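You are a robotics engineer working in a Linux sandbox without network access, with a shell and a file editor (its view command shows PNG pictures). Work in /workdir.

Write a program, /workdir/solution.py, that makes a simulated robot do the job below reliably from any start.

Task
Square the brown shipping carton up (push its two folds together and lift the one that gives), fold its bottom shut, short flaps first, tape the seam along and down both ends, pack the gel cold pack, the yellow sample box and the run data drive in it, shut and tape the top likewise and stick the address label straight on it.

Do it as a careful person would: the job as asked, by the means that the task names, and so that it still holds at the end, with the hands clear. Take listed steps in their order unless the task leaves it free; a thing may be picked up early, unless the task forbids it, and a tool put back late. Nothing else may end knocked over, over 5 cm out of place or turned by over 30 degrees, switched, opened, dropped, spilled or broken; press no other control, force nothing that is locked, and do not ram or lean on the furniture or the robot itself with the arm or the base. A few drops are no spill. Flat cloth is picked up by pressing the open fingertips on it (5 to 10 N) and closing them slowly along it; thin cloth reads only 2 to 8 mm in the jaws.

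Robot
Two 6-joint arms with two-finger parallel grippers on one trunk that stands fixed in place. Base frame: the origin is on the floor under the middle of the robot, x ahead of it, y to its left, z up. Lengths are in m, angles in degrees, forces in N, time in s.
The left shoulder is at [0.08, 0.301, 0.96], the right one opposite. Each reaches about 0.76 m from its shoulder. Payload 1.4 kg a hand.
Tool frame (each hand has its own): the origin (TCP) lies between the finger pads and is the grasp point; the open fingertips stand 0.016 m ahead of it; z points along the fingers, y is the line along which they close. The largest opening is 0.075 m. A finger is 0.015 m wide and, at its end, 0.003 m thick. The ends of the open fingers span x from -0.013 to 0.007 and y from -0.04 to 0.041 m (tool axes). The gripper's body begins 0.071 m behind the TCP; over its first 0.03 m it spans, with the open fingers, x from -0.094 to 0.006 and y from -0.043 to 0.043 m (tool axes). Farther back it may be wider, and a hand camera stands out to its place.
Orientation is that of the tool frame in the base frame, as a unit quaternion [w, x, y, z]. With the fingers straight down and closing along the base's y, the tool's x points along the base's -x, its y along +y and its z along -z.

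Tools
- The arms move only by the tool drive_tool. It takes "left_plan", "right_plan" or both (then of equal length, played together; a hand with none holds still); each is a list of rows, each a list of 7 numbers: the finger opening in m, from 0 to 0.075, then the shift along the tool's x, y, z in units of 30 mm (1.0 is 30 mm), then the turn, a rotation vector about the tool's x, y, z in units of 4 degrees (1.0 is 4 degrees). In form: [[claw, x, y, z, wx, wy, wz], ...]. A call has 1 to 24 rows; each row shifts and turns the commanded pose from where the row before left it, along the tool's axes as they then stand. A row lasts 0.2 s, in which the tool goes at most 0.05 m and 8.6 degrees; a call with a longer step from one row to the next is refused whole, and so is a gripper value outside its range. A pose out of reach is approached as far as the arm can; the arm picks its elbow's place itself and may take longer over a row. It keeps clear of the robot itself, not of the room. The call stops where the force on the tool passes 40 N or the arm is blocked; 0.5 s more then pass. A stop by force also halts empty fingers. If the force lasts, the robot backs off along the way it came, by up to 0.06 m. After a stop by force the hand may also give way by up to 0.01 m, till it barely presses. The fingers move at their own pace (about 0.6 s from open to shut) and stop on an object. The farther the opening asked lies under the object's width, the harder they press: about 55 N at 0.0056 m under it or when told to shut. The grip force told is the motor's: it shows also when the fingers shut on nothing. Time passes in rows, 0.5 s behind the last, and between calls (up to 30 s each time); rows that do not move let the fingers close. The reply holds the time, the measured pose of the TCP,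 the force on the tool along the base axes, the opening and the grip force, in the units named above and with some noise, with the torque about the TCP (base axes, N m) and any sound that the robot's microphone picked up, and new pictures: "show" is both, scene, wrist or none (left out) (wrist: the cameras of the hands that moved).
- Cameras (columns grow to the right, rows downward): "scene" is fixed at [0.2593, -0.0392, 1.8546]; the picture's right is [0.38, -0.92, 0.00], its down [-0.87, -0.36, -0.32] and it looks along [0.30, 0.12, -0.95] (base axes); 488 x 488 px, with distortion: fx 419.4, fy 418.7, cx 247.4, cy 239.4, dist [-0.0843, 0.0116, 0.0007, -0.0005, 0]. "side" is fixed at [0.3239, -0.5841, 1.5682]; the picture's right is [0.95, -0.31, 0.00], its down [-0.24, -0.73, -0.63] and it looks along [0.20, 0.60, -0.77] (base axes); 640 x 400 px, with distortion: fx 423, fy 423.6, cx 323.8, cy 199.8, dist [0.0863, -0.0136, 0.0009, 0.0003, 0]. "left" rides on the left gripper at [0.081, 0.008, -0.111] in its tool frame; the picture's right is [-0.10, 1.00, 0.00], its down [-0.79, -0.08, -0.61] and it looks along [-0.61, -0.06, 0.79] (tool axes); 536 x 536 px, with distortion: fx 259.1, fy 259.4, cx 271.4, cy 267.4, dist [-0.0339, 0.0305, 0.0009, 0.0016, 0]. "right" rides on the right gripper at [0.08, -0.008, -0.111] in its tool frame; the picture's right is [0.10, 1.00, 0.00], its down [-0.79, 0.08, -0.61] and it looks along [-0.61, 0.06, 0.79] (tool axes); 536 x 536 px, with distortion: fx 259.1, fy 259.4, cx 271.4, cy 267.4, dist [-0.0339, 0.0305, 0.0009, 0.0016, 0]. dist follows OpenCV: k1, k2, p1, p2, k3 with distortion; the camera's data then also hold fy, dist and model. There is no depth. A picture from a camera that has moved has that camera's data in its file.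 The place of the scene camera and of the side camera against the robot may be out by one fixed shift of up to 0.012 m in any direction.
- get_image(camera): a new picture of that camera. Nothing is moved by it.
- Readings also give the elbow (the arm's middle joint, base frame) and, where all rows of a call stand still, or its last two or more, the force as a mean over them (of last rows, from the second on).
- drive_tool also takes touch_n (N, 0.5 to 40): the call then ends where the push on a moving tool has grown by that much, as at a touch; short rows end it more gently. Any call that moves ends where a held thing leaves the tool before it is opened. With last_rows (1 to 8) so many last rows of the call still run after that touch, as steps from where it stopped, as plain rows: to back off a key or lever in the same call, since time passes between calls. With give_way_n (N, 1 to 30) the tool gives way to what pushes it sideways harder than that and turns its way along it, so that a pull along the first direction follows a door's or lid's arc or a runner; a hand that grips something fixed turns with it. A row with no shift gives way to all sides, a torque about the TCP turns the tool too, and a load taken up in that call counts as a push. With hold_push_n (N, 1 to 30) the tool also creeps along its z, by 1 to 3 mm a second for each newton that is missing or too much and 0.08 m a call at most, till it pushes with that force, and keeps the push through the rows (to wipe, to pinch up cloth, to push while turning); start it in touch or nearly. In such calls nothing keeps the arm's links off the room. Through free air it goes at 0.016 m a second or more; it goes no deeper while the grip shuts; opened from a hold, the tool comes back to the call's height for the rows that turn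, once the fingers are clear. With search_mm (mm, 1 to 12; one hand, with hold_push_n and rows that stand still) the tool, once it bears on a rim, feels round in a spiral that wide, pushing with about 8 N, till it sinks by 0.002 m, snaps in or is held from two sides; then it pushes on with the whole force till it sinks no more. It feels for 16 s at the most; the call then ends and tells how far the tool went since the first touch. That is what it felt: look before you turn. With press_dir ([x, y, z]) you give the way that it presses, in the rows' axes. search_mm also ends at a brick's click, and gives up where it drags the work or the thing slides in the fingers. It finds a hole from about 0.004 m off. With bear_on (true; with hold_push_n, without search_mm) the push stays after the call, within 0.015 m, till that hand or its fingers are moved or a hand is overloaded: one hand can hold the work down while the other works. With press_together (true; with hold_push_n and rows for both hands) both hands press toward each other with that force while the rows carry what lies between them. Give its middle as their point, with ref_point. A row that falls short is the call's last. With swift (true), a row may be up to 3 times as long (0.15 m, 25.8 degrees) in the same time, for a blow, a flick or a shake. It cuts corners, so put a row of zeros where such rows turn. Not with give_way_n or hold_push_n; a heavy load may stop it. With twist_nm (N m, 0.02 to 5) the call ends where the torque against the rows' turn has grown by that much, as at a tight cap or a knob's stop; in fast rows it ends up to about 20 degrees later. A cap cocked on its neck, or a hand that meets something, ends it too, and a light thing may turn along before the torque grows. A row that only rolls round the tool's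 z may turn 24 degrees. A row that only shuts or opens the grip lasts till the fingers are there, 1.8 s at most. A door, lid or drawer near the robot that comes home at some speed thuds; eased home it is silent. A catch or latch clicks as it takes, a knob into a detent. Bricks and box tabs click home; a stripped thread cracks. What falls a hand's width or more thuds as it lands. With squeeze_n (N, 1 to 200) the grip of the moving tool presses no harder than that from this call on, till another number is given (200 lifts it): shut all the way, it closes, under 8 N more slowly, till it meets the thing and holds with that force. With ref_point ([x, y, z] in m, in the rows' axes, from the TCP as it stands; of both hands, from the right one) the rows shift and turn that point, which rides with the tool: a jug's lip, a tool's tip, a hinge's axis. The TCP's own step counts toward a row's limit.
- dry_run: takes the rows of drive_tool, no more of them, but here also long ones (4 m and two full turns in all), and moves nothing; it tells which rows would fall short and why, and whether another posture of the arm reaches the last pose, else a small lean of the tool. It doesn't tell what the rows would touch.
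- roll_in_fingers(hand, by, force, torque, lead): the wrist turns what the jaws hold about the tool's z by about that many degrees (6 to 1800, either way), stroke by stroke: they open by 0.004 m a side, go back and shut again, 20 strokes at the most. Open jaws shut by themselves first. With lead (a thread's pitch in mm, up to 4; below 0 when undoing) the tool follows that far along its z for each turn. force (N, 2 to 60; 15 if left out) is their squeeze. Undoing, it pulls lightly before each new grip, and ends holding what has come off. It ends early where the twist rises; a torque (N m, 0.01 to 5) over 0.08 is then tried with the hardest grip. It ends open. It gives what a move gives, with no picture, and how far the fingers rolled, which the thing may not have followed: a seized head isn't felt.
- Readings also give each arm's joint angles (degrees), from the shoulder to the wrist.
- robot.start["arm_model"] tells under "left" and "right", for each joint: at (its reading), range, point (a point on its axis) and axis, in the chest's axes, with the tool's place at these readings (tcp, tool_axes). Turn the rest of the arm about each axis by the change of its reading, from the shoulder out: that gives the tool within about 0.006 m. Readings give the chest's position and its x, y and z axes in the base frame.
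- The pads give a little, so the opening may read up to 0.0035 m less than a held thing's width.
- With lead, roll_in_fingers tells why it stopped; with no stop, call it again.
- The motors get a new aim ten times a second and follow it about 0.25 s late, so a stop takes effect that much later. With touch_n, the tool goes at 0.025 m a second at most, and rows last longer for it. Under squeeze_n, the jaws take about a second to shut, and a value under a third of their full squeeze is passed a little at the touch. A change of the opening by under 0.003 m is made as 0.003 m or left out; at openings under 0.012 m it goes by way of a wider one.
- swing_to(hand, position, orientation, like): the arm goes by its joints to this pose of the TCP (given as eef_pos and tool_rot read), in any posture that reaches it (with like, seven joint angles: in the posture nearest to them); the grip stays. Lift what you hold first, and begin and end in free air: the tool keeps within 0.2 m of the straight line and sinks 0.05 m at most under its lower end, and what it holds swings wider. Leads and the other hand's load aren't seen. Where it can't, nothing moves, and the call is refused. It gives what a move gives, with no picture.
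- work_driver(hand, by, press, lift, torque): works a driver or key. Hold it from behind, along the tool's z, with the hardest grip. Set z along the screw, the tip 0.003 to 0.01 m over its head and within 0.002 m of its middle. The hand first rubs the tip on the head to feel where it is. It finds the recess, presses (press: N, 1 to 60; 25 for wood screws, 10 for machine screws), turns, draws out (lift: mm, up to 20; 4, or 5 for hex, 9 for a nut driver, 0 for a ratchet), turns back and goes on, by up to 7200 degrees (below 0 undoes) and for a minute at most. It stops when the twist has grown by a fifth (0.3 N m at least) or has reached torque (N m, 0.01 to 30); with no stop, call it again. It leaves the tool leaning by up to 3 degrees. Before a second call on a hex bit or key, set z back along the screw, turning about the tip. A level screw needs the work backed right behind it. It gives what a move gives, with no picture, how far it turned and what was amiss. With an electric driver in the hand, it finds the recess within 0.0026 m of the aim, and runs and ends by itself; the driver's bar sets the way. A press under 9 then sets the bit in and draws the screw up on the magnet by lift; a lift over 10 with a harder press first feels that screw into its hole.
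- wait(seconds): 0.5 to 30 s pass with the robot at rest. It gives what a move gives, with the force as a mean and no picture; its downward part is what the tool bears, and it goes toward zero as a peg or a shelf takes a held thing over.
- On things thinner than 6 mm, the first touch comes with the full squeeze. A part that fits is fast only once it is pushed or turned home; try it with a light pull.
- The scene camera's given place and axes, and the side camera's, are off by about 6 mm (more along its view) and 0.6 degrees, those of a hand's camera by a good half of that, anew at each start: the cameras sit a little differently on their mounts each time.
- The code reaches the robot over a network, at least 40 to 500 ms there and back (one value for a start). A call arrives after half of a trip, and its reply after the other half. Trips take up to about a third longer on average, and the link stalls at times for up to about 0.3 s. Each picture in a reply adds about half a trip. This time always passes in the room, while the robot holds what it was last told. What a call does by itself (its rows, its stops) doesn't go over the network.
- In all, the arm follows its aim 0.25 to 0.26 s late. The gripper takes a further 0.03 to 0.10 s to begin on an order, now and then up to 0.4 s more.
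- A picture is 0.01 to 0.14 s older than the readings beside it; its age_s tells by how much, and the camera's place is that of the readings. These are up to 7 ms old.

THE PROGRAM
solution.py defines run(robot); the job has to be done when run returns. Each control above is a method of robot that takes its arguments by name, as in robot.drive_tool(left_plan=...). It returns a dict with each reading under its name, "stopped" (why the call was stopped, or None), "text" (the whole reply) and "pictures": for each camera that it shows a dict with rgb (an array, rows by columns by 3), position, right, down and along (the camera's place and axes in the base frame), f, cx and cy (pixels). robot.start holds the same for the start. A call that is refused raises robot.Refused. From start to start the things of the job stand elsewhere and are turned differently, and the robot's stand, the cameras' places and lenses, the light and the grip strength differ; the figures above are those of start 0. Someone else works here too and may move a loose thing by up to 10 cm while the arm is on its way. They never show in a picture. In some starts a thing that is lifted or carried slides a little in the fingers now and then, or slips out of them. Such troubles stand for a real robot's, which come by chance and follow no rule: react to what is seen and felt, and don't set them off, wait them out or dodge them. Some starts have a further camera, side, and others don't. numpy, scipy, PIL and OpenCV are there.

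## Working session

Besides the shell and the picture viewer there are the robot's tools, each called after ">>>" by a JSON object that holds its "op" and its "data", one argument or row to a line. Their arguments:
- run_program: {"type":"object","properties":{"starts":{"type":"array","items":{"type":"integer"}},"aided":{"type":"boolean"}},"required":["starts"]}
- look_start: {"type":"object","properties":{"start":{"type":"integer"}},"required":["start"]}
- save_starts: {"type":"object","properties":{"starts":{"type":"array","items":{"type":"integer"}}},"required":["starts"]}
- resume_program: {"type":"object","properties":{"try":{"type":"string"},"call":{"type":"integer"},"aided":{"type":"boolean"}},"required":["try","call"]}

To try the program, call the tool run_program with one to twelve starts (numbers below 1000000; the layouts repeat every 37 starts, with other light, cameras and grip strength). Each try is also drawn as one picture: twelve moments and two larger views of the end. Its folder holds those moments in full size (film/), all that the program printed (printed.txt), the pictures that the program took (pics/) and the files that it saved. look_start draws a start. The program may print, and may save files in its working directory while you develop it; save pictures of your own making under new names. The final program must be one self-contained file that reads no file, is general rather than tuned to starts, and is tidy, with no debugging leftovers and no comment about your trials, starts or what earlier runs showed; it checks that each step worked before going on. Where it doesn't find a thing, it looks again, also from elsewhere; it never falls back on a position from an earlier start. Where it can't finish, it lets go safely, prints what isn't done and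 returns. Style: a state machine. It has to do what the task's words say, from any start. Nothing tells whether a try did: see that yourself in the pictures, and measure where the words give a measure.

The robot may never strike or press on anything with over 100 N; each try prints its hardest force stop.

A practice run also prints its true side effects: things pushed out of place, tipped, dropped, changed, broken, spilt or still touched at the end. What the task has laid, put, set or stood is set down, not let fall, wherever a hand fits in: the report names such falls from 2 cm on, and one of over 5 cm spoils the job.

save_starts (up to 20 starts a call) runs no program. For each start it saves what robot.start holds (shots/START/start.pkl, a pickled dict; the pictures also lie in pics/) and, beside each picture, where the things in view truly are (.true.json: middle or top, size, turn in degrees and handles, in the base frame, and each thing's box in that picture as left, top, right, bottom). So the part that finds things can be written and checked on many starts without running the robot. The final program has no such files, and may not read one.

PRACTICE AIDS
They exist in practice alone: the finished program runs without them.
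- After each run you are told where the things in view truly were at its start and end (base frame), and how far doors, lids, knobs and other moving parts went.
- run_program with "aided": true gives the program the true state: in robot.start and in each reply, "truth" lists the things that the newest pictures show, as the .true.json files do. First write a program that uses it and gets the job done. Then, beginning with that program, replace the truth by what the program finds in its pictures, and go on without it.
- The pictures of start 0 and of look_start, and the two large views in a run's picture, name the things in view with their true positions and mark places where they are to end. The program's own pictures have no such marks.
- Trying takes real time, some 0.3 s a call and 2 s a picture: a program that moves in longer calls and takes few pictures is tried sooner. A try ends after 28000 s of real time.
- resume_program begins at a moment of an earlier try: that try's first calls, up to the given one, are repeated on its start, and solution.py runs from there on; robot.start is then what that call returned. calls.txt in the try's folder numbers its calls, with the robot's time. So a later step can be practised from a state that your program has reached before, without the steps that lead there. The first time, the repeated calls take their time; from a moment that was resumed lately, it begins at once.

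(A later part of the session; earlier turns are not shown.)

```bash
cd /workdir && cat src/see.py src/things.py src/bench.py src/dev.py
```

```text
def on_table(x):
    return pose((x[0], x[1], TABLE), rz(x[2]))


def frames(spots):
    return poses(spots * (1, 1, 0) + TABLE * UP, spins(2, spots[:, 2]))


def spot(T):
    return vec(T[0, 3], T[1, 3], heading(T[:3, 0]))


def showing(views, colour, points):
    """For each point, how much of a colour the pictures show there, and how many of them show the point."""
    total = count = 0
    for view in views:
        uv, seen = view.project(points)
        total, count = total + seen * view.like(colour)[view.index(uv)], count + seen
    return (total + 0.1) / (count + 0.3), count


def search(views, marks, centre, span, grain):
    """The spot on the table within a span round a centre where a thing's marks best meet their colours."""
    random, grain = np.random.default_rng(0), vec(grain[0], *grain)
    X = centre + span * random.uniform(-1, 1, (int(np.prod(2 * np.asarray(span) / grain + 1)) + 100, 3))
    for shrink in (0.7, 0.5, 0.3, 0.15, 0.07, 0):
        R, places = spins(2, X[:, 2]).transpose(0, 2, 1), X[:, None] * (1, 1, 0) + TABLE * UP
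        shares = [showing(views, colour, points @ R + places)[0].mean(1) for colour, points in marks]
        score = np.exp(np.log(shares).mean(0))
        best = X[np.argsort(-score)[:30]]
        X = np.vstack([best, np.repeat(best, 12, 0) + random.normal(0, shrink, (360, 3)) * np.minimum(grain, span)])
    return best[0], score.max()


def outline(polygons, count=8):
    """Samples along the sides of polygons: for each the point, one a little along and one a little inside."""
    sides = (np.roll(polygons, -1, 1) - polygons)[:, :, None]
    count = max(1, 4 * count // polygons.shape[1])
    p = polygons[:, :, None] + sides * ((np.arange(count) + 0.5) / count)[:, None]
    return np.stack([p, p + 0.01 * sides, p + 0.01 * (polygons.mean(1)[:, None, None] - p)], 3).reshape(-1, 3, 3)


def find_edges(view, T, colour, polygons, reach):
    """Where a colour ends near the silhouette of polygons: which samples, their pixels, normals and weights."""
    uv, seen = view.project(outline(polygons), T)
    normal = (uv[:, 1] - uv[:, 0])[:, ::-1] * (1, -1)
    normal *= -np.sign(((uv[:, 2] - uv[:, 0]) * normal).sum(1, keepdims=True))
    normal /= np.linalg.norm(normal, axis=1, keepdims=True) + 1e-9
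    which = np.flatnonzero(seen[:, 0] & ~view.cover(polygons, T)[view.index(uv[:, 0] + 2.2 * normal)])
    uv, normal, t = uv[which, 0], normal[which], np.arange(-reach - 3, reach + 4)
    if not len(which):
        return which, uv, normal, np.zeros(0)
    grid = (uv[:, None] + normal[:, None] * t[:, None]).astype(np.float32)
    strip = cv2.remap(view.rgb, grid[..., 0], grid[..., 1], cv2.INTER_LINEAR, borderMode=cv2.BORDER_REPLICATE)
    like, slope = likeness(strip, colour), np.linalg.norm(np.gradient(strip.astype(float), axis=1), axis=2)
    contrast = np.maximum((like[:, :-6] + like[:, 1:-5]) / 2 - np.minimum(like[:, 5:-1], like[:, 6:]), 0)
    score = contrast * slope[:, 3:-3] * np.exp(-0.7 * (t[3:-3] / reach) ** 2) * view.clear[view.index(grid[:, 6:])]
    rows, best = np.arange(len(uv)), score.argmax(1)
    before, peak, after = (slope[rows, best + k] for k in (2, 3, 4))
    shift = best - reach + np.clip((after - before) / (2 * np.maximum(2 * peak - before - after, 1e-3)), -1, 1)
    weight = (contrast[rows, best] > 0.25) * np.clip(score[rows, best] / 8 - 0.2, 0, 1)
    return which, uv + normal * shift[:, None], normal, weight


def fit_edges(scene, x, spread, reaches):
    """Bend unknowns, each within about its spread, till silhouettes lie on the pictures' edges.

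    scene(x) lists (view, its pose, colour, polygons). Gives the unknowns, the doubt left in each, and the share of
    the visible silhouettes that lies on an edge.
    """
    middle, spread = np.array(x, float), np.asarray(spread, float)
    x = middle.copy()

    def misses(x):
        return np.concatenate([((view.project(outline(polygons)[which, 0], T)[0] - pixels) * normal).sum(1)
                               for (view, T, _, polygons), (which, pixels, normal, _) in zip(scene(x), found)])

    for reach in reaches:
        found = [find_edges(*entry, reach) for entry in scene(x)]
        weight, miss = np.concatenate([edges[3] for edges in found]), misses(x)
        J = np.column_stack([misses(x + d) - miss for d in np.diag(spread * 1e-3)]) * 1e3
        step, scale = np.zeros(len(x)), max(1.0, reach / 5)
        for _ in range(6):
            w = weight / (scale ** 2 + (miss + J @ step) ** 2) / 3
            step = np.linalg.solve(J.T * w @ J + np.eye(len(x)), (middle - x) / spread - J.T * w @ miss)
        x, miss = x + step * spread, miss + J @ step
    doubt = np.sqrt(np.diag(np.linalg.inv(J.T * w @ J + np.eye(len(x))))) * spread
    return x, doubt, ((weight > 0) & (np.abs(miss) < 2.5)).sum() / max(len(miss), 1)


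def find(views, thing, centre, span):
    """The frame on the table of a thing that lies within a span round a spot, or None."""
    x, score = search(views, thing.marks, centre, span, thing.grain)
    x, doubt, share = fit_edges(lambda x: [(view, view.T, colour, apply(on_table(x), polygons))
                                           for view in views for colour, polygons in thing.parts],
                                x, (0.01, 0.01, 6), (9, 8, 5, 4, 3))
    find.last = x, score, doubt, share #D
    return on_table(x) if score > thing.least and share > 0.3 else None


def find_brink(views):
    """The frame of the table's front edge: the line on its top that shows as an edge in all the pictures."""
    X = np.array([(x, 0, yaw) for x in np.arange(0.14, 0.44, 0.004) for yaw in np.arange(-12, 12.1, 0.75)])
    pairs = np.array([[(x, y, 0) for y in np.arange(-0.5, 0.5, 0.025)] for x in (-0.006, 0.006)])
    points = np.array([apply(on_table(x), pairs) for x in X])
    total, count = 0, 100
    for view in views:
        uv, seen = view.project(points)
        grey = np.log(cv2.GaussianBlur(view.rgb.mean(2), (0, 0), 1) + 15)[view.index(uv)]
        seen = (seen & (view.like("card")[view.index(uv)] < 0.3)).all(1)
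        total, count = total + (seen * np.minimum(np.abs(grey[:, 0] - grey[:, 1]), 0.4)).sum(1), count + seen.sum(1)
    find_brink.last = (total / count).max(), np.median(total / count) #D
    return on_table(X[np.argmax(total / count)])


# What a thing looks like in its frame on the table: points with their colours, polygons whose silhouette is the
# border of a colour, how finely (m, degrees) it has to be searched for, and the least score that counts as found.
Thing = namedtuple("Thing", "marks parts grain least")


def rectangle(x0, x1, y0, y1, z):
    return np.array([[(x0, y0, z), (x1, y0, z), (x1, y1, z), (x0, y1, z)]])


def plate(length, width, z):
    return rectangle(-length / 2, length / 2, -width / 2, width / 2, z)


def disc(x, y, z, radius):
    return np.array([[(x + radius * cos(a), y + radius * sin(a), z) for a in range(0, 360, 18)]])


def prism(top, foot):
    """The upright faces under a polygon."""
    a, b = top[0], np.roll(top[0], -1, 0)
    return np.stack([a, b, b * (1, 1, 0) + foot * UP, a * (1, 1, 0) + foot * UP], 1)


def solid(top, foot):
    return np.concatenate([top, prism(top, foot)])


def around(polygons, count=4):
    return outline(polygons, count)[:, 0]


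def flat_carton():
    """The frame is that of the front wall, which lies underneath; the left wall and the back wall lie on top."""
    panels = np.concatenate([rectangle(-0.051, 0.051, -0.291, -0.05, 0), rectangle(-0.051, 0.051, -0.05, 0.121, 0),
                             rectangle(-0.1372, 0.1372, -0.2876, -0.0527, 0), rectangle(-0.1335, 0.1335, -0.0472, 0.1173, 0)])
    panels[..., 2] = 0.0137 - 0.035 * np.maximum(panels[..., 1] + 0.05, 0)
    marks = [("lit card", around(rectangle(-0.12, 0.12, -0.275, 0.105, 0.012), 8)),
             ("lit card", around(rectangle(-0.06, 0.06, -0.2, 0.03, 0.012))),
             ("plain", around(rectangle(-0.16, 0.16, -0.31, 0.14, 0.005), 8))]
    return Thing(marks, [("lit card", panels)], (0.03, 12), 0.6)


def labelled_block(colour, length, width, height):
    top = BOARD + height
    marks = [(colour, around(plate(length - 0.014, width - 0.01, top))), ("white", around(plate(0.62 * length, 0.028, top), 3)),
             ("grey", around(plate(length + 0.04, width + 0.025, BOARD), 3))]
    parts = [("white", plate(0.71 * length, 0.0375, top + 0.001)), (colour, solid(plate(length - 0.004, width - 0.002, top), BOARD))]
    return Thing(marks, parts, (0.012, 20), 0.5)


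def tape_gun():
    """The frame lies under the middle of the handle, with x toward the nose."""
    hub, handle = disc(0.13, 0.027, 0.0595, 0.0375), rectangle(-0.059, 0.069, -0.01, 0.01, 0.0505)
    marks = [("blue", around(disc(0.13, 0.027, 0.059, 0.027))), ("orange", around(disc(0.13, 0.027, 0.058, 0.046))),
             ("blue", around(rectangle(-0.05, 0.06, -0.004, 0.004, 0.05)))]
    return Thing(marks, [("blue", hub), ("blue", solid(handle, 0.019))], (0.015, 12), 0.42)


def address_label(height, ground, least):
    marks = [("white", around(rectangle(0.012, 0.05, -0.032, 0.032, height))), ("white", around(plate(0.107, 0.069, height))),
             ("blue", around(rectangle(-0.009, 0.001, -0.028, 0.028, height))),
             (ground, around(rectangle(-0.015, 0.07, -0.048, 0.048, height))[:12])]
    return Thing(marks, [("white", plate(0.114, 0.076, height))], (0.01, 15), least)


def leaflet():
    """The frame lies at the middle of the foot of the printed face, which leans back along x."""
    def face(inset):
        height = np.array([inset, 0.265 - inset, 0.265 - inset, inset])
        return np.column_stack([height * LEAN, vec(-1, -1, 1, 1) * (0.21 - inset), height])[None]

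    marks = [("paper", around(face(0.008), 6)), ("dark", around(rectangle(-0.02, -0.008, -0.23, 0.23, 0), 6))]
    return Thing(marks, [("paper", face(0))], (0.015, 6), 0.5)


BOARD, LABEL_HEIGHT, LEAN = 0.005, 0.081, 0.54
SIZES = {"gel cold pack": vec(0.115, 0.056, 0.024), "yellow sample box": vec(0.085, 0.056, 0.04),
         "run data drive": vec(0.11, 0.054, 0.018)}
THINGS = {name: labelled_block(colour, *SIZES[name]) for name, colour in zip(SIZES, ("blue", "yellow", "dark"))}
THINGS.update({"flat carton": flat_carton(), "tape gun": tape_gun(), "leaflet": leaflet(),
               "address label": address_label(LABEL_HEIGHT, "dark", 0.45), "laid label": address_label(0.105, "card", 0.3)})

# Blocks (middle, size) that fill each thing, in its frame.
BULK = {name: [((0, 0, BOARD + size[2] / 2), size)] for name, size in SIZES.items()}
BULK["tool board"] = [((0.055, 0.075, 0), (0.34, 0.29, 2 * BOARD))]
BULK["goods board"] = [((0, 0, 0), (0.18, 0.28, 2 * BOARD))]
BULK["tape gun"] = [((0.005, 0, 0.034), (0.13, 0.024, 0.035)), ((0.13, 0.027, 0.034), (0.1, 0.1, 0.058)),
                    ((0.21, -0.02, 0.034), (0.08, 0.05, 0.058))]
BULK["address label"] = [((0.026, 0, 0.042), (0.12, 0.12, 0.078)), ((0, 0, LABEL_HEIGHT), (0.114, 0.076, 0.002))]
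BULK["leaflet"] = [((0.1 + 0.012 * i, 0, 0.022 + 0.044 * i), (0.19 - 0.024 * i, 0.42, 0.044)) for i in range(6)]


class Bench:
    """The arms, the cameras and what is known of the things on the table."""

    def __init__(self, robot):
        FAULTS.update(both(lambda side: np.zeros(12)))
        self.room = Room()
        self.arms = Arms(robot, self.room)
        self.eyes = Eyes(self.arms)
        self.places, self.held, self.views = {}, {}, []
        self.carton, self.brink, self.doubted = None, None, False
        self.room.put("table", pose((0.7, 0, TABLE - 0.05)), (1.1, 2, 0.1))
        self.room.put("unseen low", pose((0.7, 0, TABLE)), (1, 2, 0.2))
        self.room.put("unseen far", pose((1.1, 0, TABLE)), (1, 2, 0.56))

    def note(self, name, F):
        self.places[name] = F
        self.room.swap(name, [(F @ pose(middle), size) for middle, size in BULK[name]])

    def note_carton(self, carton):
        self.carton = carton
        self.room.swap("carton", carton.blocks())

    def take_up(self, side, name, held, balls, weight=0.0, middle=(0, 0, 0), tip=None):
        """Note a thing as held: its frame in the tool's, and in its own frame its bulk, middle and working point."""
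        self.held[side] = name, held
        self.room.drop(name)
        self.arms.carry(side, [(*apply(held, ball[:3]), ball[3]) for ball in balls], weight, apply(held, middle),
                        TIP if tip is None else apply(held, tip))

    def let_go(self, side, opening):
        self.held.pop(side, None)
        self.arms.carry(side)
        self.arms.trim[side] = np.zeros(6)
        self.arms.relax(side)
        self.arms.grip(side, opening, squeeze_n=200)

    def withdraw(self):
        """Note where a thing has slipped out, and lift both hands off whatever they are near."""
        arms, lifts, targets = self.arms, np.arange(0, 0.23, 0.02), {}
        for side in filter(arms.emptied, SIDES):
            name, held = self.held.pop(side)
            arms.carry(side)
            self.note(name, on_table(spot(arms.at(side) @ held)))
        for side in SIDES:
            if side not in self.held and arms.width(side) > arms.claw[side] + 0.001:
                self.let_go(side, 0.07)
            T = np.array([moved(arms.at(side), lift * UP) for lift in lifts])
            Q, margin = ik_rows(side, T)
            gap = np.minimum(self.room.clearance(side, Q, arms.width(side)), 0.03)
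            targets[side] = T[np.argmax(gap - lifts / 50 - (margin < min(0, margin[0])))]
        arms.move(targets, 0.012)

    def floor_room(self, spots, footprint, overhang, skip=()):
        """For each spot, how far the points of a footprint keep from other things and from hanging too far over."""
        points = footprint @ spins(2, spots[:, 2]).transpose(0, 2, 1) + frames(spots)[:, None, :3, 3]
        inside = apply(inv(self.brink), points)[..., 0] + overhang
        return np.minimum(self.room.distance(points, ("table", "carton") + skip), inside).min(1)

    def stand_aside(self, *sides):
        self.arms.go({side: aside(side) for side in sides})

    def look_at(self, point, sides, distance, swerve=0.0, dip=60.0):
        targets, balls = {}, both(self.arms.balls)
        for side in sides:
            other = balls[other_side(side)] if targets or len(sides) == 1 else None
            targets[side] = self.eyes.lookout(side, point, distance, -swerve * SIGN[side], dip, other)
            balls[side] = self.room.posed(side, targets[side], 0.075)
        self.arms.go(targets)
        return self.eyes.look(*sides)

    def calibrate(self):
        """Find the flat carton and measure the arms and cameras against it."""
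        for swerve in (10, 30, -10):
            views = self.look_at(vec(0.45, 0.05, TABLE), SIDES, 0.45, swerve)
            self.stand_aside(*SIDES)
            before = self.eyes.overview()
            sightings = (find(some, THINGS["flat carton"], vec(0.45, 0.1, 0), vec(0.25, 0.3, 70))
                         for some in (before, views[:1], views[1:]))
            carton = next((F for F in sightings if F is not None), None)
            if carton is None:
                continue
            for side in SIDES:
                views += self.eyes.tour(side, apply(carton, (0, -0.085, 0.01)), 6)
                self.stand_aside(side)
            after = self.eyes.overview()
            again = find(after, THINGS["flat carton"], spot(carton), vec(0.12, 0.12, 30))
            log('carton', spot(carton), again is not None and spot(again)) #D
            if (again is None or np.abs(again - carton)[:2, 3].max() < 0.006) and self.eyes.calibrate(views + after, carton):
                self.note_carton(find_carton(views + after, Tube(spot(carton), (2,)))[0])
                return views + after
        raise GiveUp("the flat carton wasn't seen well enough")

    def survey(self):
        views = self.calibrate()
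        self.brink, fixed = find_brink(views), views[-len(self.eyes.fixed):]
        log('brink', spot(self.brink), *find_brink.last) #D
        areas = [(["leaflet"], SIDES, vec(0.7, 0.1, 0), vec(0.2, 0.3, 35)),
                 (list(SIZES), ["left"], vec(0.45, 0.5, 0), vec(0.3, 0.3, 90)),
                 (["tape gun", "address label"], ["right"], vec(0.42, -0.36, 0), vec(0.27, 0.3, 50))]
        for names, sides, centre, span in areas:
            for swerve, dip in ((10, 70), (35, 60), (-25, 60)):
                near = self.look_at(vec(*centre[:2], TABLE), sides, 0.48, swerve, dip)
                for name in names:
                    F = find(fixed + near, THINGS[name], centre, span)
                    self.told(name, F) #D
                    if F is not None:
                        self.note(name, F)
                names = [name for name in names if name not in self.places]
                if not names:
                    break
            else:
                raise GiveUp("the %s wasn't found" % names[0])
        self.note("tool board", self.places["address label"])
        self.note("goods board", self.places["yellow sample box"])
        self.room.drop("unseen")

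    def overview_of(self, name):
        """The fixed cameras' pictures, with the carton masked out where it stands before a thing."""
        views = self.eyes.overview()
        for view in views:
            if np.linalg.norm((view.T - self.carton.frame)[:3, 3]) < np.linalg.norm((view.T - self.places.get(name, view.T))[:3, 3]):
                view.clear &= ~view.cover(self.carton.polygons())
        return views

    def sight(self, name, side):
        """Look at a thing from near by, with the hand that is to take it; farther round if it isn't there."""
        centre = spot(self.places[name])
        for swerve, dip, distance, span in ((0, 75, 0.3, (0.02, 0.02, 15)), (0, 75, 0.45, (0.13, 0.13, 180)),
                                            (35, 60, 0.48, (0.2, 0.2, 180)), (-35, 60, 0.48, (0.2, 0.2, 180))):
            views = self.look_at(self.places[name][:3, 3], [side], distance, swerve, dip) + self.overview_of(name)
            for some in (views, views[:1]):
                F = find(some, THINGS[name], centre, vec(*span))
                self.told(name, F) #D
                if F is not None:
                    self.note(name, F)
                    return F
        raise GiveUp("the %s wasn't found again" % name)

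    def see_carton(self, *guesses):
        """Look at the carton with all cameras and note which of the guesses it is, and where."""
        guesses, views = guesses or [self.carton], []
        for swerve, dip in ((25, 45), (0, 60), (45, 35)):
            free = [side for side in SIDES if not len(self.room.load[side])]
            views += self.look_at(guesses[0].polygons().mean((0, 1)), free, 0.47, swerve, dip) + self.eyes.overview()
            for span in (None, vec(0.13, 0.13, 50)):
                carton, share = max((find_carton(views, guess, span) for guess in guesses), key=lambda found: found[1])
                carton, share = find_carton(views, carton)
                self.told_carton(carton, share) #D
                if share > (0.65 if span is None else 0.5):
                    self.note_carton(carton)
                    self.views = views
                    return carton
        raise GiveUp("the carton wasn't recognised")

    def approach(self, targets, name="carton"):
        """Go to poses close to a thing, and make sure that it is still there. A doubt is raised only once in a row."""
        self.arms.go(targets)
        marks, F = (card_marks(self.carton), on_table(self.carton.spot)) if name == "carton" else (THINGS[name].marks, self.places[name])
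        views = self.overview_of(name) + self.eyes.look(*targets)
        here, best = (search(views, marks, spot(F), span, (0.02, 15))[1] for span in (np.zeros(3), vec(0.11, 0.11, 30)))
        log('glance', name, 'p%d' % DEV['pic'], here, best) #D
        self.doubted = best > 1.1 * here and not self.doubted
        if self.doubted:
            raise Again("the %s has been moved" % name)


import pickle, time, base64, zlib, traceback
from PIL import Image
LOG = open('log.txt', 'w'); DEV = dict(n=0, pic=0, T={}, fresh={})
def log(*a):
    print(*[np.round(x, 3).tolist() if isinstance(x, np.ndarray) else (round(float(x), 3) if isinstance(x, (float, np.floating)) else x) for x in a], file=LOG, flush=True)
_call = Arms.call
def call(s, name, **a):
    try: r = _call(s, name, **a)
    except s.robot.Refused as e: log('  >>refused', name, str(e)[:150]); raise
    DEV['n'] += 1
    for t in r.get('truth', []): k = t['name'].replace('brown shipping carton ', ''); DEV['T'][k] = t; DEV['fresh'][k] = DEV['n']
    extra = [l for l in r['text'].split('\n') if not l.startswith(('time', 'left_', 'right_', 'chest', 'stops so')) and 'allow a turn' not in l and l != 'heard: rip']
    if extra and name != 'get_image': log('  >>#%d' % DEV['n'], [e[:200] for e in extra])
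    for c, p in (r.get('pictures') or {}).items():
        DEV['pic'] += 1; f = 'p%03d_%s' % (DEV['pic'], c); Image.fromarray(p['rgb']).save(f + '.png', compress_level=1)
        pickle.dump(dict({k: v for k, v in p.items() if k != 'rgb'}, r={k: v for k, v in s.reply.items() if k not in ('pictures', 'arm_model')}, T=DEV['T'], fresh=DEV['fresh'], n=DEV['n'], state=DEV.get('state'), faults=FAULTS, mount=DEV['job'].bench.eyes.mount, load=s.room.load), open(f + '.pkl', 'wb'))
    return r
Arms.call = call
def true_spot(n):
    T = DEV['T']; k = {'flat carton': 'brown shipping carton', 'tape gun': 'blue tape gun', 'leaflet': 'carton leaflet'}.get(n, n)
    if k not in T or DEV['fresh'][k] < DEV['n'] - 4: return None
    t = T[k]
    if n == 'tape gun': return vec(*t['handles'][0][:2], heading(np.array(t['centre']) - t['handles'][0]) - 10.5)
    x = vec(*t['centre'][:2], t['yaw'] + (0 if n in SIZES else 90))
    return spot(on_table(x) @ pose((-0.091, 0, 0))) if n == 'leaflet' else x
def told(s, n, F):
    x, score, doubt, share = find.last; t = true_spot(n); e = None if t is None else vec(*(x - t)[:2] * 1000, wrap(x[2] - t[2], 180)).round()
    log('!! find' if F is None or (e is not None and np.abs(e).max() > 7) else 'find', n, 'p%d' % DEV['pic'], x, 'err', e, round(float(score), 2), round(float(share), 2), F is not None)
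Bench.told = told

def true_carton():
    """(description, frame of the wall centre with x toward the top flaps)"""
    T = DEV['T']; f = lambda n: round(T[n]['now']) if n in T and DEV['fresh'][n] > DEV['n'] - 5 else None
    if 'back wall' not in T: return []
    c = T['brown shipping carton']; i = T.get('inside'); o = ['wall', f('back wall') and 180 - f('back wall')]
    if c['centre'][2] < 0.76: o = ['front', vec(*c['centre'][:2], wrap(c['yaw'] + 90, 180))] + o
    elif i: o = ['in', vec(*i['top'], wrap(i['yaw'] + 90 - 30, 180) + 30), 'tilt', c.get('tilt')] + o
    for e in ('bottom', 'top'):
        a = [f('%s %s flap' % (n, e)) for n in ('left', 'right', 'front', 'back')]
        if any(a): o += [e[0], a]
    return o
def told_carton(s, c, share): log('SEE', 'p%d' % DEV['pic'], type(c).__name__, c.spot, np.round(c.angles), round(float(share), 2), 'sk', round(find_carton.askew * 57), '|', *true_carton())
def peek(s, tag, picture=True):
    a, B = s.arms, s.carton.frame
    if not DEV.get('peek') or DEV['state'] not in DEV['peek']: return
    if picture: a.call('get_image', camera=s.eyes.fixed[-1])
    log('  ', tag, *[x for k in SIDES for x in (k[0], (apply(inv(B), a.point(k)) * 1000).round(), (B[:3, :3].T @ a.spring(k)).round())], *(['p%d' % DEV['pic']] + true_carton() if picture else []))
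Bench.told_carton, Bench.peek = told_carton, peek
def told_item(s, n):
    b = s.bench; b.eyes.look('left'); t = DEV['T'][n]; B = b.carton.frame
    log('item', n[:6], 'p%d' % DEV['pic'], (apply(inv(B), t['centre']) * 1000).round(), 'yaw', round(wrap(t['yaw'] - b.carton.spot[2] - 90, 180)), 'tilt', t.get('tilt'), t.get('foot_top_z'), 'tcp', (apply(inv(B), s.arms.at('left')[:3, 3]) * 1000).round(), s.arms.spring('left').round(), DEV['n'] - DEV['fresh'][n], *true_carton()[:2])
def told_label(s, tag):
    b = s.bench; tag == 'true' or b.eyes.look(b.eyes.fixed[-1]); t = DEV['T']['address label']; B = b.carton.frame if tag not in ('pinched', 'out') else b.places['address label']
    log('label', tag, 'p%d' % DEV['pic'], (apply(inv(B), t['centre']) * 1000).round(), 'yaw', round(wrap(t['yaw'] - heading(B[:3, 0]), 90)), 'tilt', t.get('tilt'), 'tcp', (apply(inv(B), s.arms.at('right')[:3, 3]) * 1000).round(), s.arms.width('right'), s.arms.spring('right').round(), DEV['n'] - DEV['fresh']['address label'])
Packer.told, Labeller.told = told_item, told_label
def parts(job): return dict(job=job, bench=job.bench, arms=job.arms, room=job.bench.room, eyes=job.bench.eyes, **{k: v for k, v in vars(job).items() if k in ('gun', 'packer', 'labeller', 'taper')})
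def plain(v): return not (hasattr(v, '__dict__') and not isinstance(v, (dict, tuple)))
def snapshot(job):
    d = {n: {k: (('@', type(v).__name__, tuple(v)) if isinstance(v, Carton) else v) for k, v in vars(o).items() if plain(v) and k not in ('reply', 'robot', 'views', 'entries')} for n, o in parts(job).items()}
    return pickle.dumps((d, FAULTS, {k: v for k, v in DEV.items() if k in ('n', 'pic', 'T', 'fresh', 'state')}))
def restore(job, data):
    d, faults, dev = pickle.loads(data); FAULTS.update(faults); DEV.update(dev)
    for n, o in parts(job).items():
        for k, v in d.get(n, {}).items(): setattr(o, k, globals()[v[1]](*v[2]) if isinstance(v, tuple) and len(v) == 3 and isinstance(v[0], str) else v)
    return dev['state']
def dev_run(robot, saved=None, stop=(), peek=(), first=None, again=0, most=3):
    DEV['job'] = job = Job(robot); state = 'survey'; t0 = time.time()
    if saved: state = restore(job, zlib.decompress(base64.b64decode(saved)))
    state = first or state; DEV['peek'] = peek; DEV['again'] = again
    try:
        while state != 'done':
            DEV['state'] = state; open('s%04d_%s.pk' % (DEV['n'], state), 'wb').write(snapshot(job))
            log('STATE', state, '#%d' % DEV['n'], 'sim', round(job.arms.reply['time']), 'real', round(time.time() - t0), 'cpu', round(time.process_time()))
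            if state in stop or job.visits[state] >= most + 3 * (state == 'square'): break
            state = job.step(state)
    except Exception: log('!! END', traceback.format_exc()[-500:])
    log('END', state, '#%d' % DEV['n'], 'real', round(time.time() - t0))
```

```bash
cd /workdir && cat src/taper.py
```

```text
# In the frame of the gun's handle: balls that fill the gun, its roller, and two ways to hold it. The hand reaches
# the gun where it lies only the natural way, and can point it down only when holding it the other way round.
GUN_BALLS = np.array([(-0.045, 0, 0, 0.022), (0, 0, 0, 0.02), (0.05, 0, 0, 0.025), (0.19, -0.008, 0, 0.032),
                      (0.228, -0.028, 0.011, 0.019), (0.228, -0.028, -0.011, 0.019)]
                     + [(0.13 + 0.025 * cos(a), 0.027 + 0.025 * sin(a), 0, 0.033) for a in range(0, 360, 72)])
ROLLER, ROLLER_RADIUS = vec(0.236, -0.033, 0), 0.012
NATURAL = pose((0.012, 0, -0.008), axes((0, 0, -1), (-1, 0, 0)))
REVERSED = pose((0.03, 0, -0.008), axes((0, 0, -1), (1, 0, 0)))


class Gun:
    """Takes the tape gun up and lays it down with the right hand."""

    LEANS = (0, 7, -7, 14, -14, 20, -20)

    def __init__(self, bench):
        self.bench, self.arms, self.room = bench, bench.arms, bench.room
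        self.home = self.park = None

    @staticmethod
    def hold(F, grasp, lean):
        return F @ pose((0, 0, 0.034 + abs(sin(lean)) * (0.08 if lean < 0 else 0.03)), rx(lean)) @ grasp

    def ratings(self, F, grasp):
        """For each lean of the hand, how well it gets at the gun in each of these frames."""
        stacks = [[pose(z * UP) @ self.hold(F, grasp, lean) for z in (0, 0.07)] for lean in self.LEANS]
        return np.array([rate(self.room, "right", stack, 0.05, touch=(), skip=("table", "tape gun", "tool board")) - abs(lean) / 60
                         for stack, lean in zip(stacks, self.LEANS)])

    def find_park(self):
        """A place on the tool board, far from the work, where the gun can be held both ways."""
        board = self.bench.places["tool board"]
        spots = grid(np.arange(0, 0.21, 0.012), np.arange(-0.07, 0.22, 0.012), np.r_[-110:-35:6, 50:125:6])
        shape = np.array([(x + r * cos(a), y + r * sin(a), 0) for x, y, _, r in GUN_BALLS for a in range(0, 360, 60)])
        left = (shape @ spins(2, spots[:, 2]).transpose(0, 2, 1))[..., 1].max(1) + spots[:, 1]
        spots = np.array([spot(board @ F) for F in frames(spots)])
        value = np.min([self.ratings(frames(spots), grasp).max(0) for grasp in (NATURAL, REVERSED)], 0)
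        value = np.minimum(value, self.bench.floor_room(spots, shape, 0, ("tape gun", "tool board")) / 0.015)
        best = np.argmax(value - 4 * np.maximum(left - 0.2, 0))
        log('park', spots[best], value[best], left[best]) #D
        self.home, self.park = self.bench.places["tape gun"], on_table(spots[best])

    def take(self, grasp):
        arms, F = self.arms, self.bench.sight("tape gun", "right")
        ratings = self.ratings(F[None], grasp)
        needs(ratings.max(), "take the tape gun")
        T = F @ pose((0, 0, 0.034), rx(self.LEANS[ratings.argmax()])) @ grasp
        arms.claw["right"] = 0.05
        self.bench.approach({"right": moved(T, 0.07 * UP)}, "tape gun")
        arms.settle({"right": moved(T, 0.045 * UP)})
        arms.settle({"right": T})
        arms.grip("right", 0.0, squeeze_n=200)
        log('gun width', arms.width('right')) #D
        if not 0.016 < arms.width("right") < 0.03:
            arms.grip("right", 0.05)
            raise Again("the tape gun wasn't gripped")
        self.note_grasp(grasp)
        arms.move({"right": moved(T, 0.08 * UP)}, 0.012)

    def in_hand(self):
        return "right" in self.bench.held

    def grasp(self):
        return inv(self.bench.held["right"][1]) if self.in_hand() else REVERSED

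    def note_grasp(self, grasp):
        self.bench.take_up("right", "tape gun", inv(grasp), GUN_BALLS, 4.3, (0.11, 0.005, 0), ROLLER)

    def measure(self):
        """See by the hub of its roll how the gun, held the other way round, has shifted and swung in the fingers."""
        self.arms.carry("right")
        view, T, (colour, hub) = self.bench.eyes.look("right")[0], self.arms.at("right"), THINGS["tape gun"].parts[0]
        hub = apply(inv(self.grasp()), hub - 0.034 * UP)
        x, _, share = fit_edges(lambda x: [(view, view.T, colour, apply(T @ nudge(x), hub))],
                                np.zeros(6), (0.008, 0.001, 0.002, 0.5, 6, 0.5), (60, 40, 25, 12, 6, 4, 3))
        if np.abs(x / vec(.002, .002, .002, 1, 1, 1)).max() > 1 or share < 0.9: log('gun shift', (x[:3] * 1000).round(), x[3:].round(1), share) #D
        self.note_grasp(self.grasp() @ inv(nudge(x * (share > 0.7))))

    def lay(self, F):
        """Lay the gun down in a frame on the table; if it lies elsewhere, it is taken up first."""
        if not self.in_hand():
            ends = np.array([self.bench.places["tape gun"], F])
            self.take(max((NATURAL, REVERSED), key=lambda grasp: self.ratings(ends, grasp).max(0).min()))
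        arms, grasp = self.arms, self.grasp()
        T = self.hold(F, grasp, self.LEANS[self.ratings(F[None], grasp).argmax()])
        arms.go({"right": moved(T, 0.08 * UP)}, 0.7)
        arms.settle({"right": moved(T, 0.025 * UP)}, 0.005)
        arms.move({"right": moved(T, -0.004 * UP)}, 0.006)
        self.bench.let_go("right", 0.05)
        self.bench.note("tape gun", F)
        arms.move({"right": moved(arms.at("right"), 0.07 * UP)})

    def put_back(self):
        """True if the gun then lies where it was first taken from."""
        if self.home is None:
            return True
        self.lay(self.home)
        return (np.abs(spot(inv(self.home) @ self.bench.sight("tape gun", "right"))) < (0.02, 0.02, 10)).all()


class Taper:
    """Lays one strip from the right end wall over the seam and down the left one, the left hand holding the carton."""

    WALL, DOWN, PRESS = END + ROLLER_RADIUS, -0.058, 5.0
    FIRST = [(tilt, 0) for tilt in (-30, -18, -7)]
    LAST = [(60, 0), (54, 0), (54, 6), (54, 12)]
    RISE = [(-WALL - 0.015, DOWN), (-WALL, 0.014), (-0.05, 0.012)]
    FALL = [(0.12, 0.012), (WALL + 0.005, 0.014), (WALL, DOWN)]
    HEARD = {"right end": 2, "seam": 7, "left end": 2}

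    def __init__(self, bench, gun):
        self.bench, self.arms, self.room, self.gun = bench, bench.arms, bench.room, gun
        self.rips = Counter()

    def gun_at(self, B, y, z, tilt, skew):
        """The tool pose that has the roller so far along the seam and so high over the top."""
        return B @ pose((0, y, TOP + z), ry(skew) @ rx(-tilt) @ axes((-1, 0, 0), (0, 0, -1))) @ pose(-ROLLER) @ self.gun.grasp()

    @staticmethod
    def seam(first, last):
        """The roller's way over most of the top, while the gun swings from its first lean to its last."""
        return [(-0.06 + 0.178 * t, 0.012, *(first + (last * (1, 0.5) - first) * t)) for t in np.linspace(0, 1, 7)]

    def armed(self):
        """The room as it is with the gun in the hand."""
        room = self.room.empty_handed()
        room.drop("tape gun", "carton")
        room.load["right"] = np.column_stack([apply(inv(self.gun.grasp()), GUN_BALLS[:, :3]), GUN_BALLS[:, 3]])
        return room

    def reach(self, B, path, leans):
        """For each way to lean the gun, how well it follows a path in each of these frames of the carton."""
        return np.array([rate(self.armed(), "right", [self.gun_at(B, *point, *lean) for point in path], 0.022, skip=("table",)) - 0.05 * i
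                         for i, lean in enumerate(leans)])

    def limits(self, spots):
        B = frames(spots) @ pose(self.bench.carton.HEIGHT * UP)
        return np.minimum(self.reach(B, self.RISE, self.FIRST).max(0), self.reach(B, self.FALL, self.LAST).max(0))

    def plan(self, box):
        """Rating, the gun's leans at both ends, the left hand's pose on both flaps, and its touch beside the seam."""
        room, B, box = self.armed(), box.frame, box._replace(angles=(90,) * 4)
        values, leans, guns = [], [], []
        for path, options in ((self.RISE, self.FIRST), (self.FALL, self.LAST)):
            ratings = self.reach(B[None], path, options)
            values.append(ratings.max())
            leans.append(np.array(options[ratings.argmax()], float))
            guns.append([room.posed("right", self.gun_at(B, *point, *leans[-1]), 0.022) for point in path])
        options = grid((0.08, 0.05, 0.02), range(-15, 61, 15), (-20, 0, 20), (0, 180))
        clamps = np.array([B @ tip_at((0, y, TOP + 0.003), aim(yaw - 90, pitch, roll)) for y, pitch, yaw, roll in options])
        ratings = rate(room, "left", [pose(0.09 * UP) @ clamps, clamps, clamps], 0.07, [box.blocks()] * 3, guns[0])
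        clamp = np.argmax(ratings + options[:, 0] - np.abs(options[:, 1] - 15) / 400 - np.abs(options[:, 2]) / 200)
        stay = box.touch(vec(0.066, 0.015, TOP), UP)
        passing = [room.posed("right", self.gun_at(B, *point), 0.022) for point in self.seam(*leans)[:5:2]]
        R, value, _ = candidates(room, "left", [stay] * 6, clamps[clamp][:3, :3], cornered, guns[1] + passing)
        return min(*values, ratings[clamp], value[0]), leans, clamps[clamp], (stay, R[0])

    def tape(self):
        arms, box, B = self.arms, self.bench.carton, self.bench.carton.frame
        value, (first, last), clamp, (stay, R) = self.plan(box)
        needs(value, "tape the carton")
        along, self.rips = B[:3, 1], Counter()
        arms.claw["left"] = 0.07
        self.bench.approach({"left": moved(clamp, 0.09 * UP), "right": self.gun_at(B, -self.WALL - 0.025, self.DOWN, *first)})
        self.shut(clamp)
        self.bench.note_carton(box._replace(angles=(90,) * 4))
        self.roll("right end", [(-self.WALL, z, *first) for z in (self.DOWN, -0.035, -0.012)], along)
        self.skip([(-self.WALL - 0.004, 0.0, *first), (-self.WALL - 0.002, 0.017, *first), (-0.114, 0.017, *first)])
        self.roll("seam", [(y, 0.012, *first) for y in (-0.114, -0.09, -0.06)], -UP)
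        arms.move({"left": [clamp, moved(clamp, 0.04 * UP)]})
        arms.claw["left"] = 0.0
        arms.go({"left": stay.off(0.025).pose(R)}, 0.7)
        arms.move({"left": [stay.pose(R), stay.pressed(R, 8)]}, 0.01)
        self.roll("seam", self.seam(first, last), -UP)
        self.skip([(0.125, 0.017, *last), (self.WALL + 0.005, 0.012, *last), (self.WALL + 0.005, -0.012, *last)])
        arms.move({"left": (stay.pose(R), 2.5 * along - 17 * UP)}, 0.01)
        self.roll("left end", [(self.WALL, z, *last) for z in (-0.012, -0.035, self.DOWN)], -along)
        arms.move({"right": self.gun_at(B, self.WALL + 0.02, self.DOWN, *last)}, 0.01)
        arms.move({"left": [stay.pose(R), stay.off(0.04).pose(R)]}, 0.012)
        log('rips', dict(self.rips), *DEV.pop('roll'), first, last) #D

    def holds(self):
        """Whether tape is seen on each face; on one that can't be seen, it must have been heard to run off the roll."""
        bench, box = self.bench, self.bench.carton
        for side in SIDES:
            if not shows_tape(bench.views, box, side + " end"):
                bench.views += bench.look_at(apply(box.frame, TAPED[side + " end"][1]), [side], 0.3, 35 - 45 * SIGN[side], 25)
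        seen = {face: shows_tape(bench.views, box, face) for face in TAPED}
        log('tape seen', *[(shows_tape(bench.views, box, face), shows_tape.last)[1] for face in TAPED]) #D
        return all(self.rips[face] >= self.HEARD[face] if seen[face] is None else seen[face] for face in TAPED)

    def shut(self, clamp):
        """Press both long flaps down with the open fingers of the left hand."""
        for height in (0.07, 0.05, 0.035, 0.02, 0.005, -0.006, -0.006, -0.006):
            self.arms.follow({"left": moved(clamp, height * UP)}, 22)
            self.bench.peek(height, height < 0) #D
        if self.arms.left_over({"left": clamp})["left"][2] < -0.015:
            self.arms.move({"left": moved(clamp, 0.09 * UP)})
            raise Again("the long flaps wouldn't shut")

    def roll(self, face, path, way):
        """Press the roller on a face and run it along a path."""
        arms, B = self.arms, self.bench.carton.frame
        self.gun.measure()
        DEV.setdefault('roll', []).append('|') #D
        for point in [path[0], *path, path[-1]]:
            arms.heard.clear()
            astray = arms.push({"right": self.gun_at(B, *point)}, {"right": way}, self.PRESS, self.PRESS)["right"]
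            DEV.setdefault('roll', []).append('%d%s' % (astray * 1000, '*' * ' '.join(arms.heard).count('rip') + '!' * ' '.join(arms.heard).count('snap'))) #D
            self.rips[face] += any("rip" in sound for sound in arms.heard)
            if abs(astray) > 0.025:
                arms.move({"right": moved(self.gun_at(B, *point), -0.03 * way), "left": moved(arms.at("left"), 0.07 * UP)})
                raise Again("the tape gun missed the carton")
            self.bench.peek('roll %.3f %.3f %d: %d' % (*point[:3], len(arms.heard))) #D
        arms.push({"right": self.gun_at(B, *path[-1])}, {"right": way}, 0, 0)

    def skip(self, path):
        """Take the roller along a path without pressing."""
        stages = [self.gun_at(self.bench.carton.frame, *point) for point in path]
        self.arms.move({"right": stages}, 0.01)
        self.arms.settle({"right": stages[-1]}, 0.004, 1)
        self.bench.peek('skip %.3f %.3f' % path[-1][:2]) #D
```

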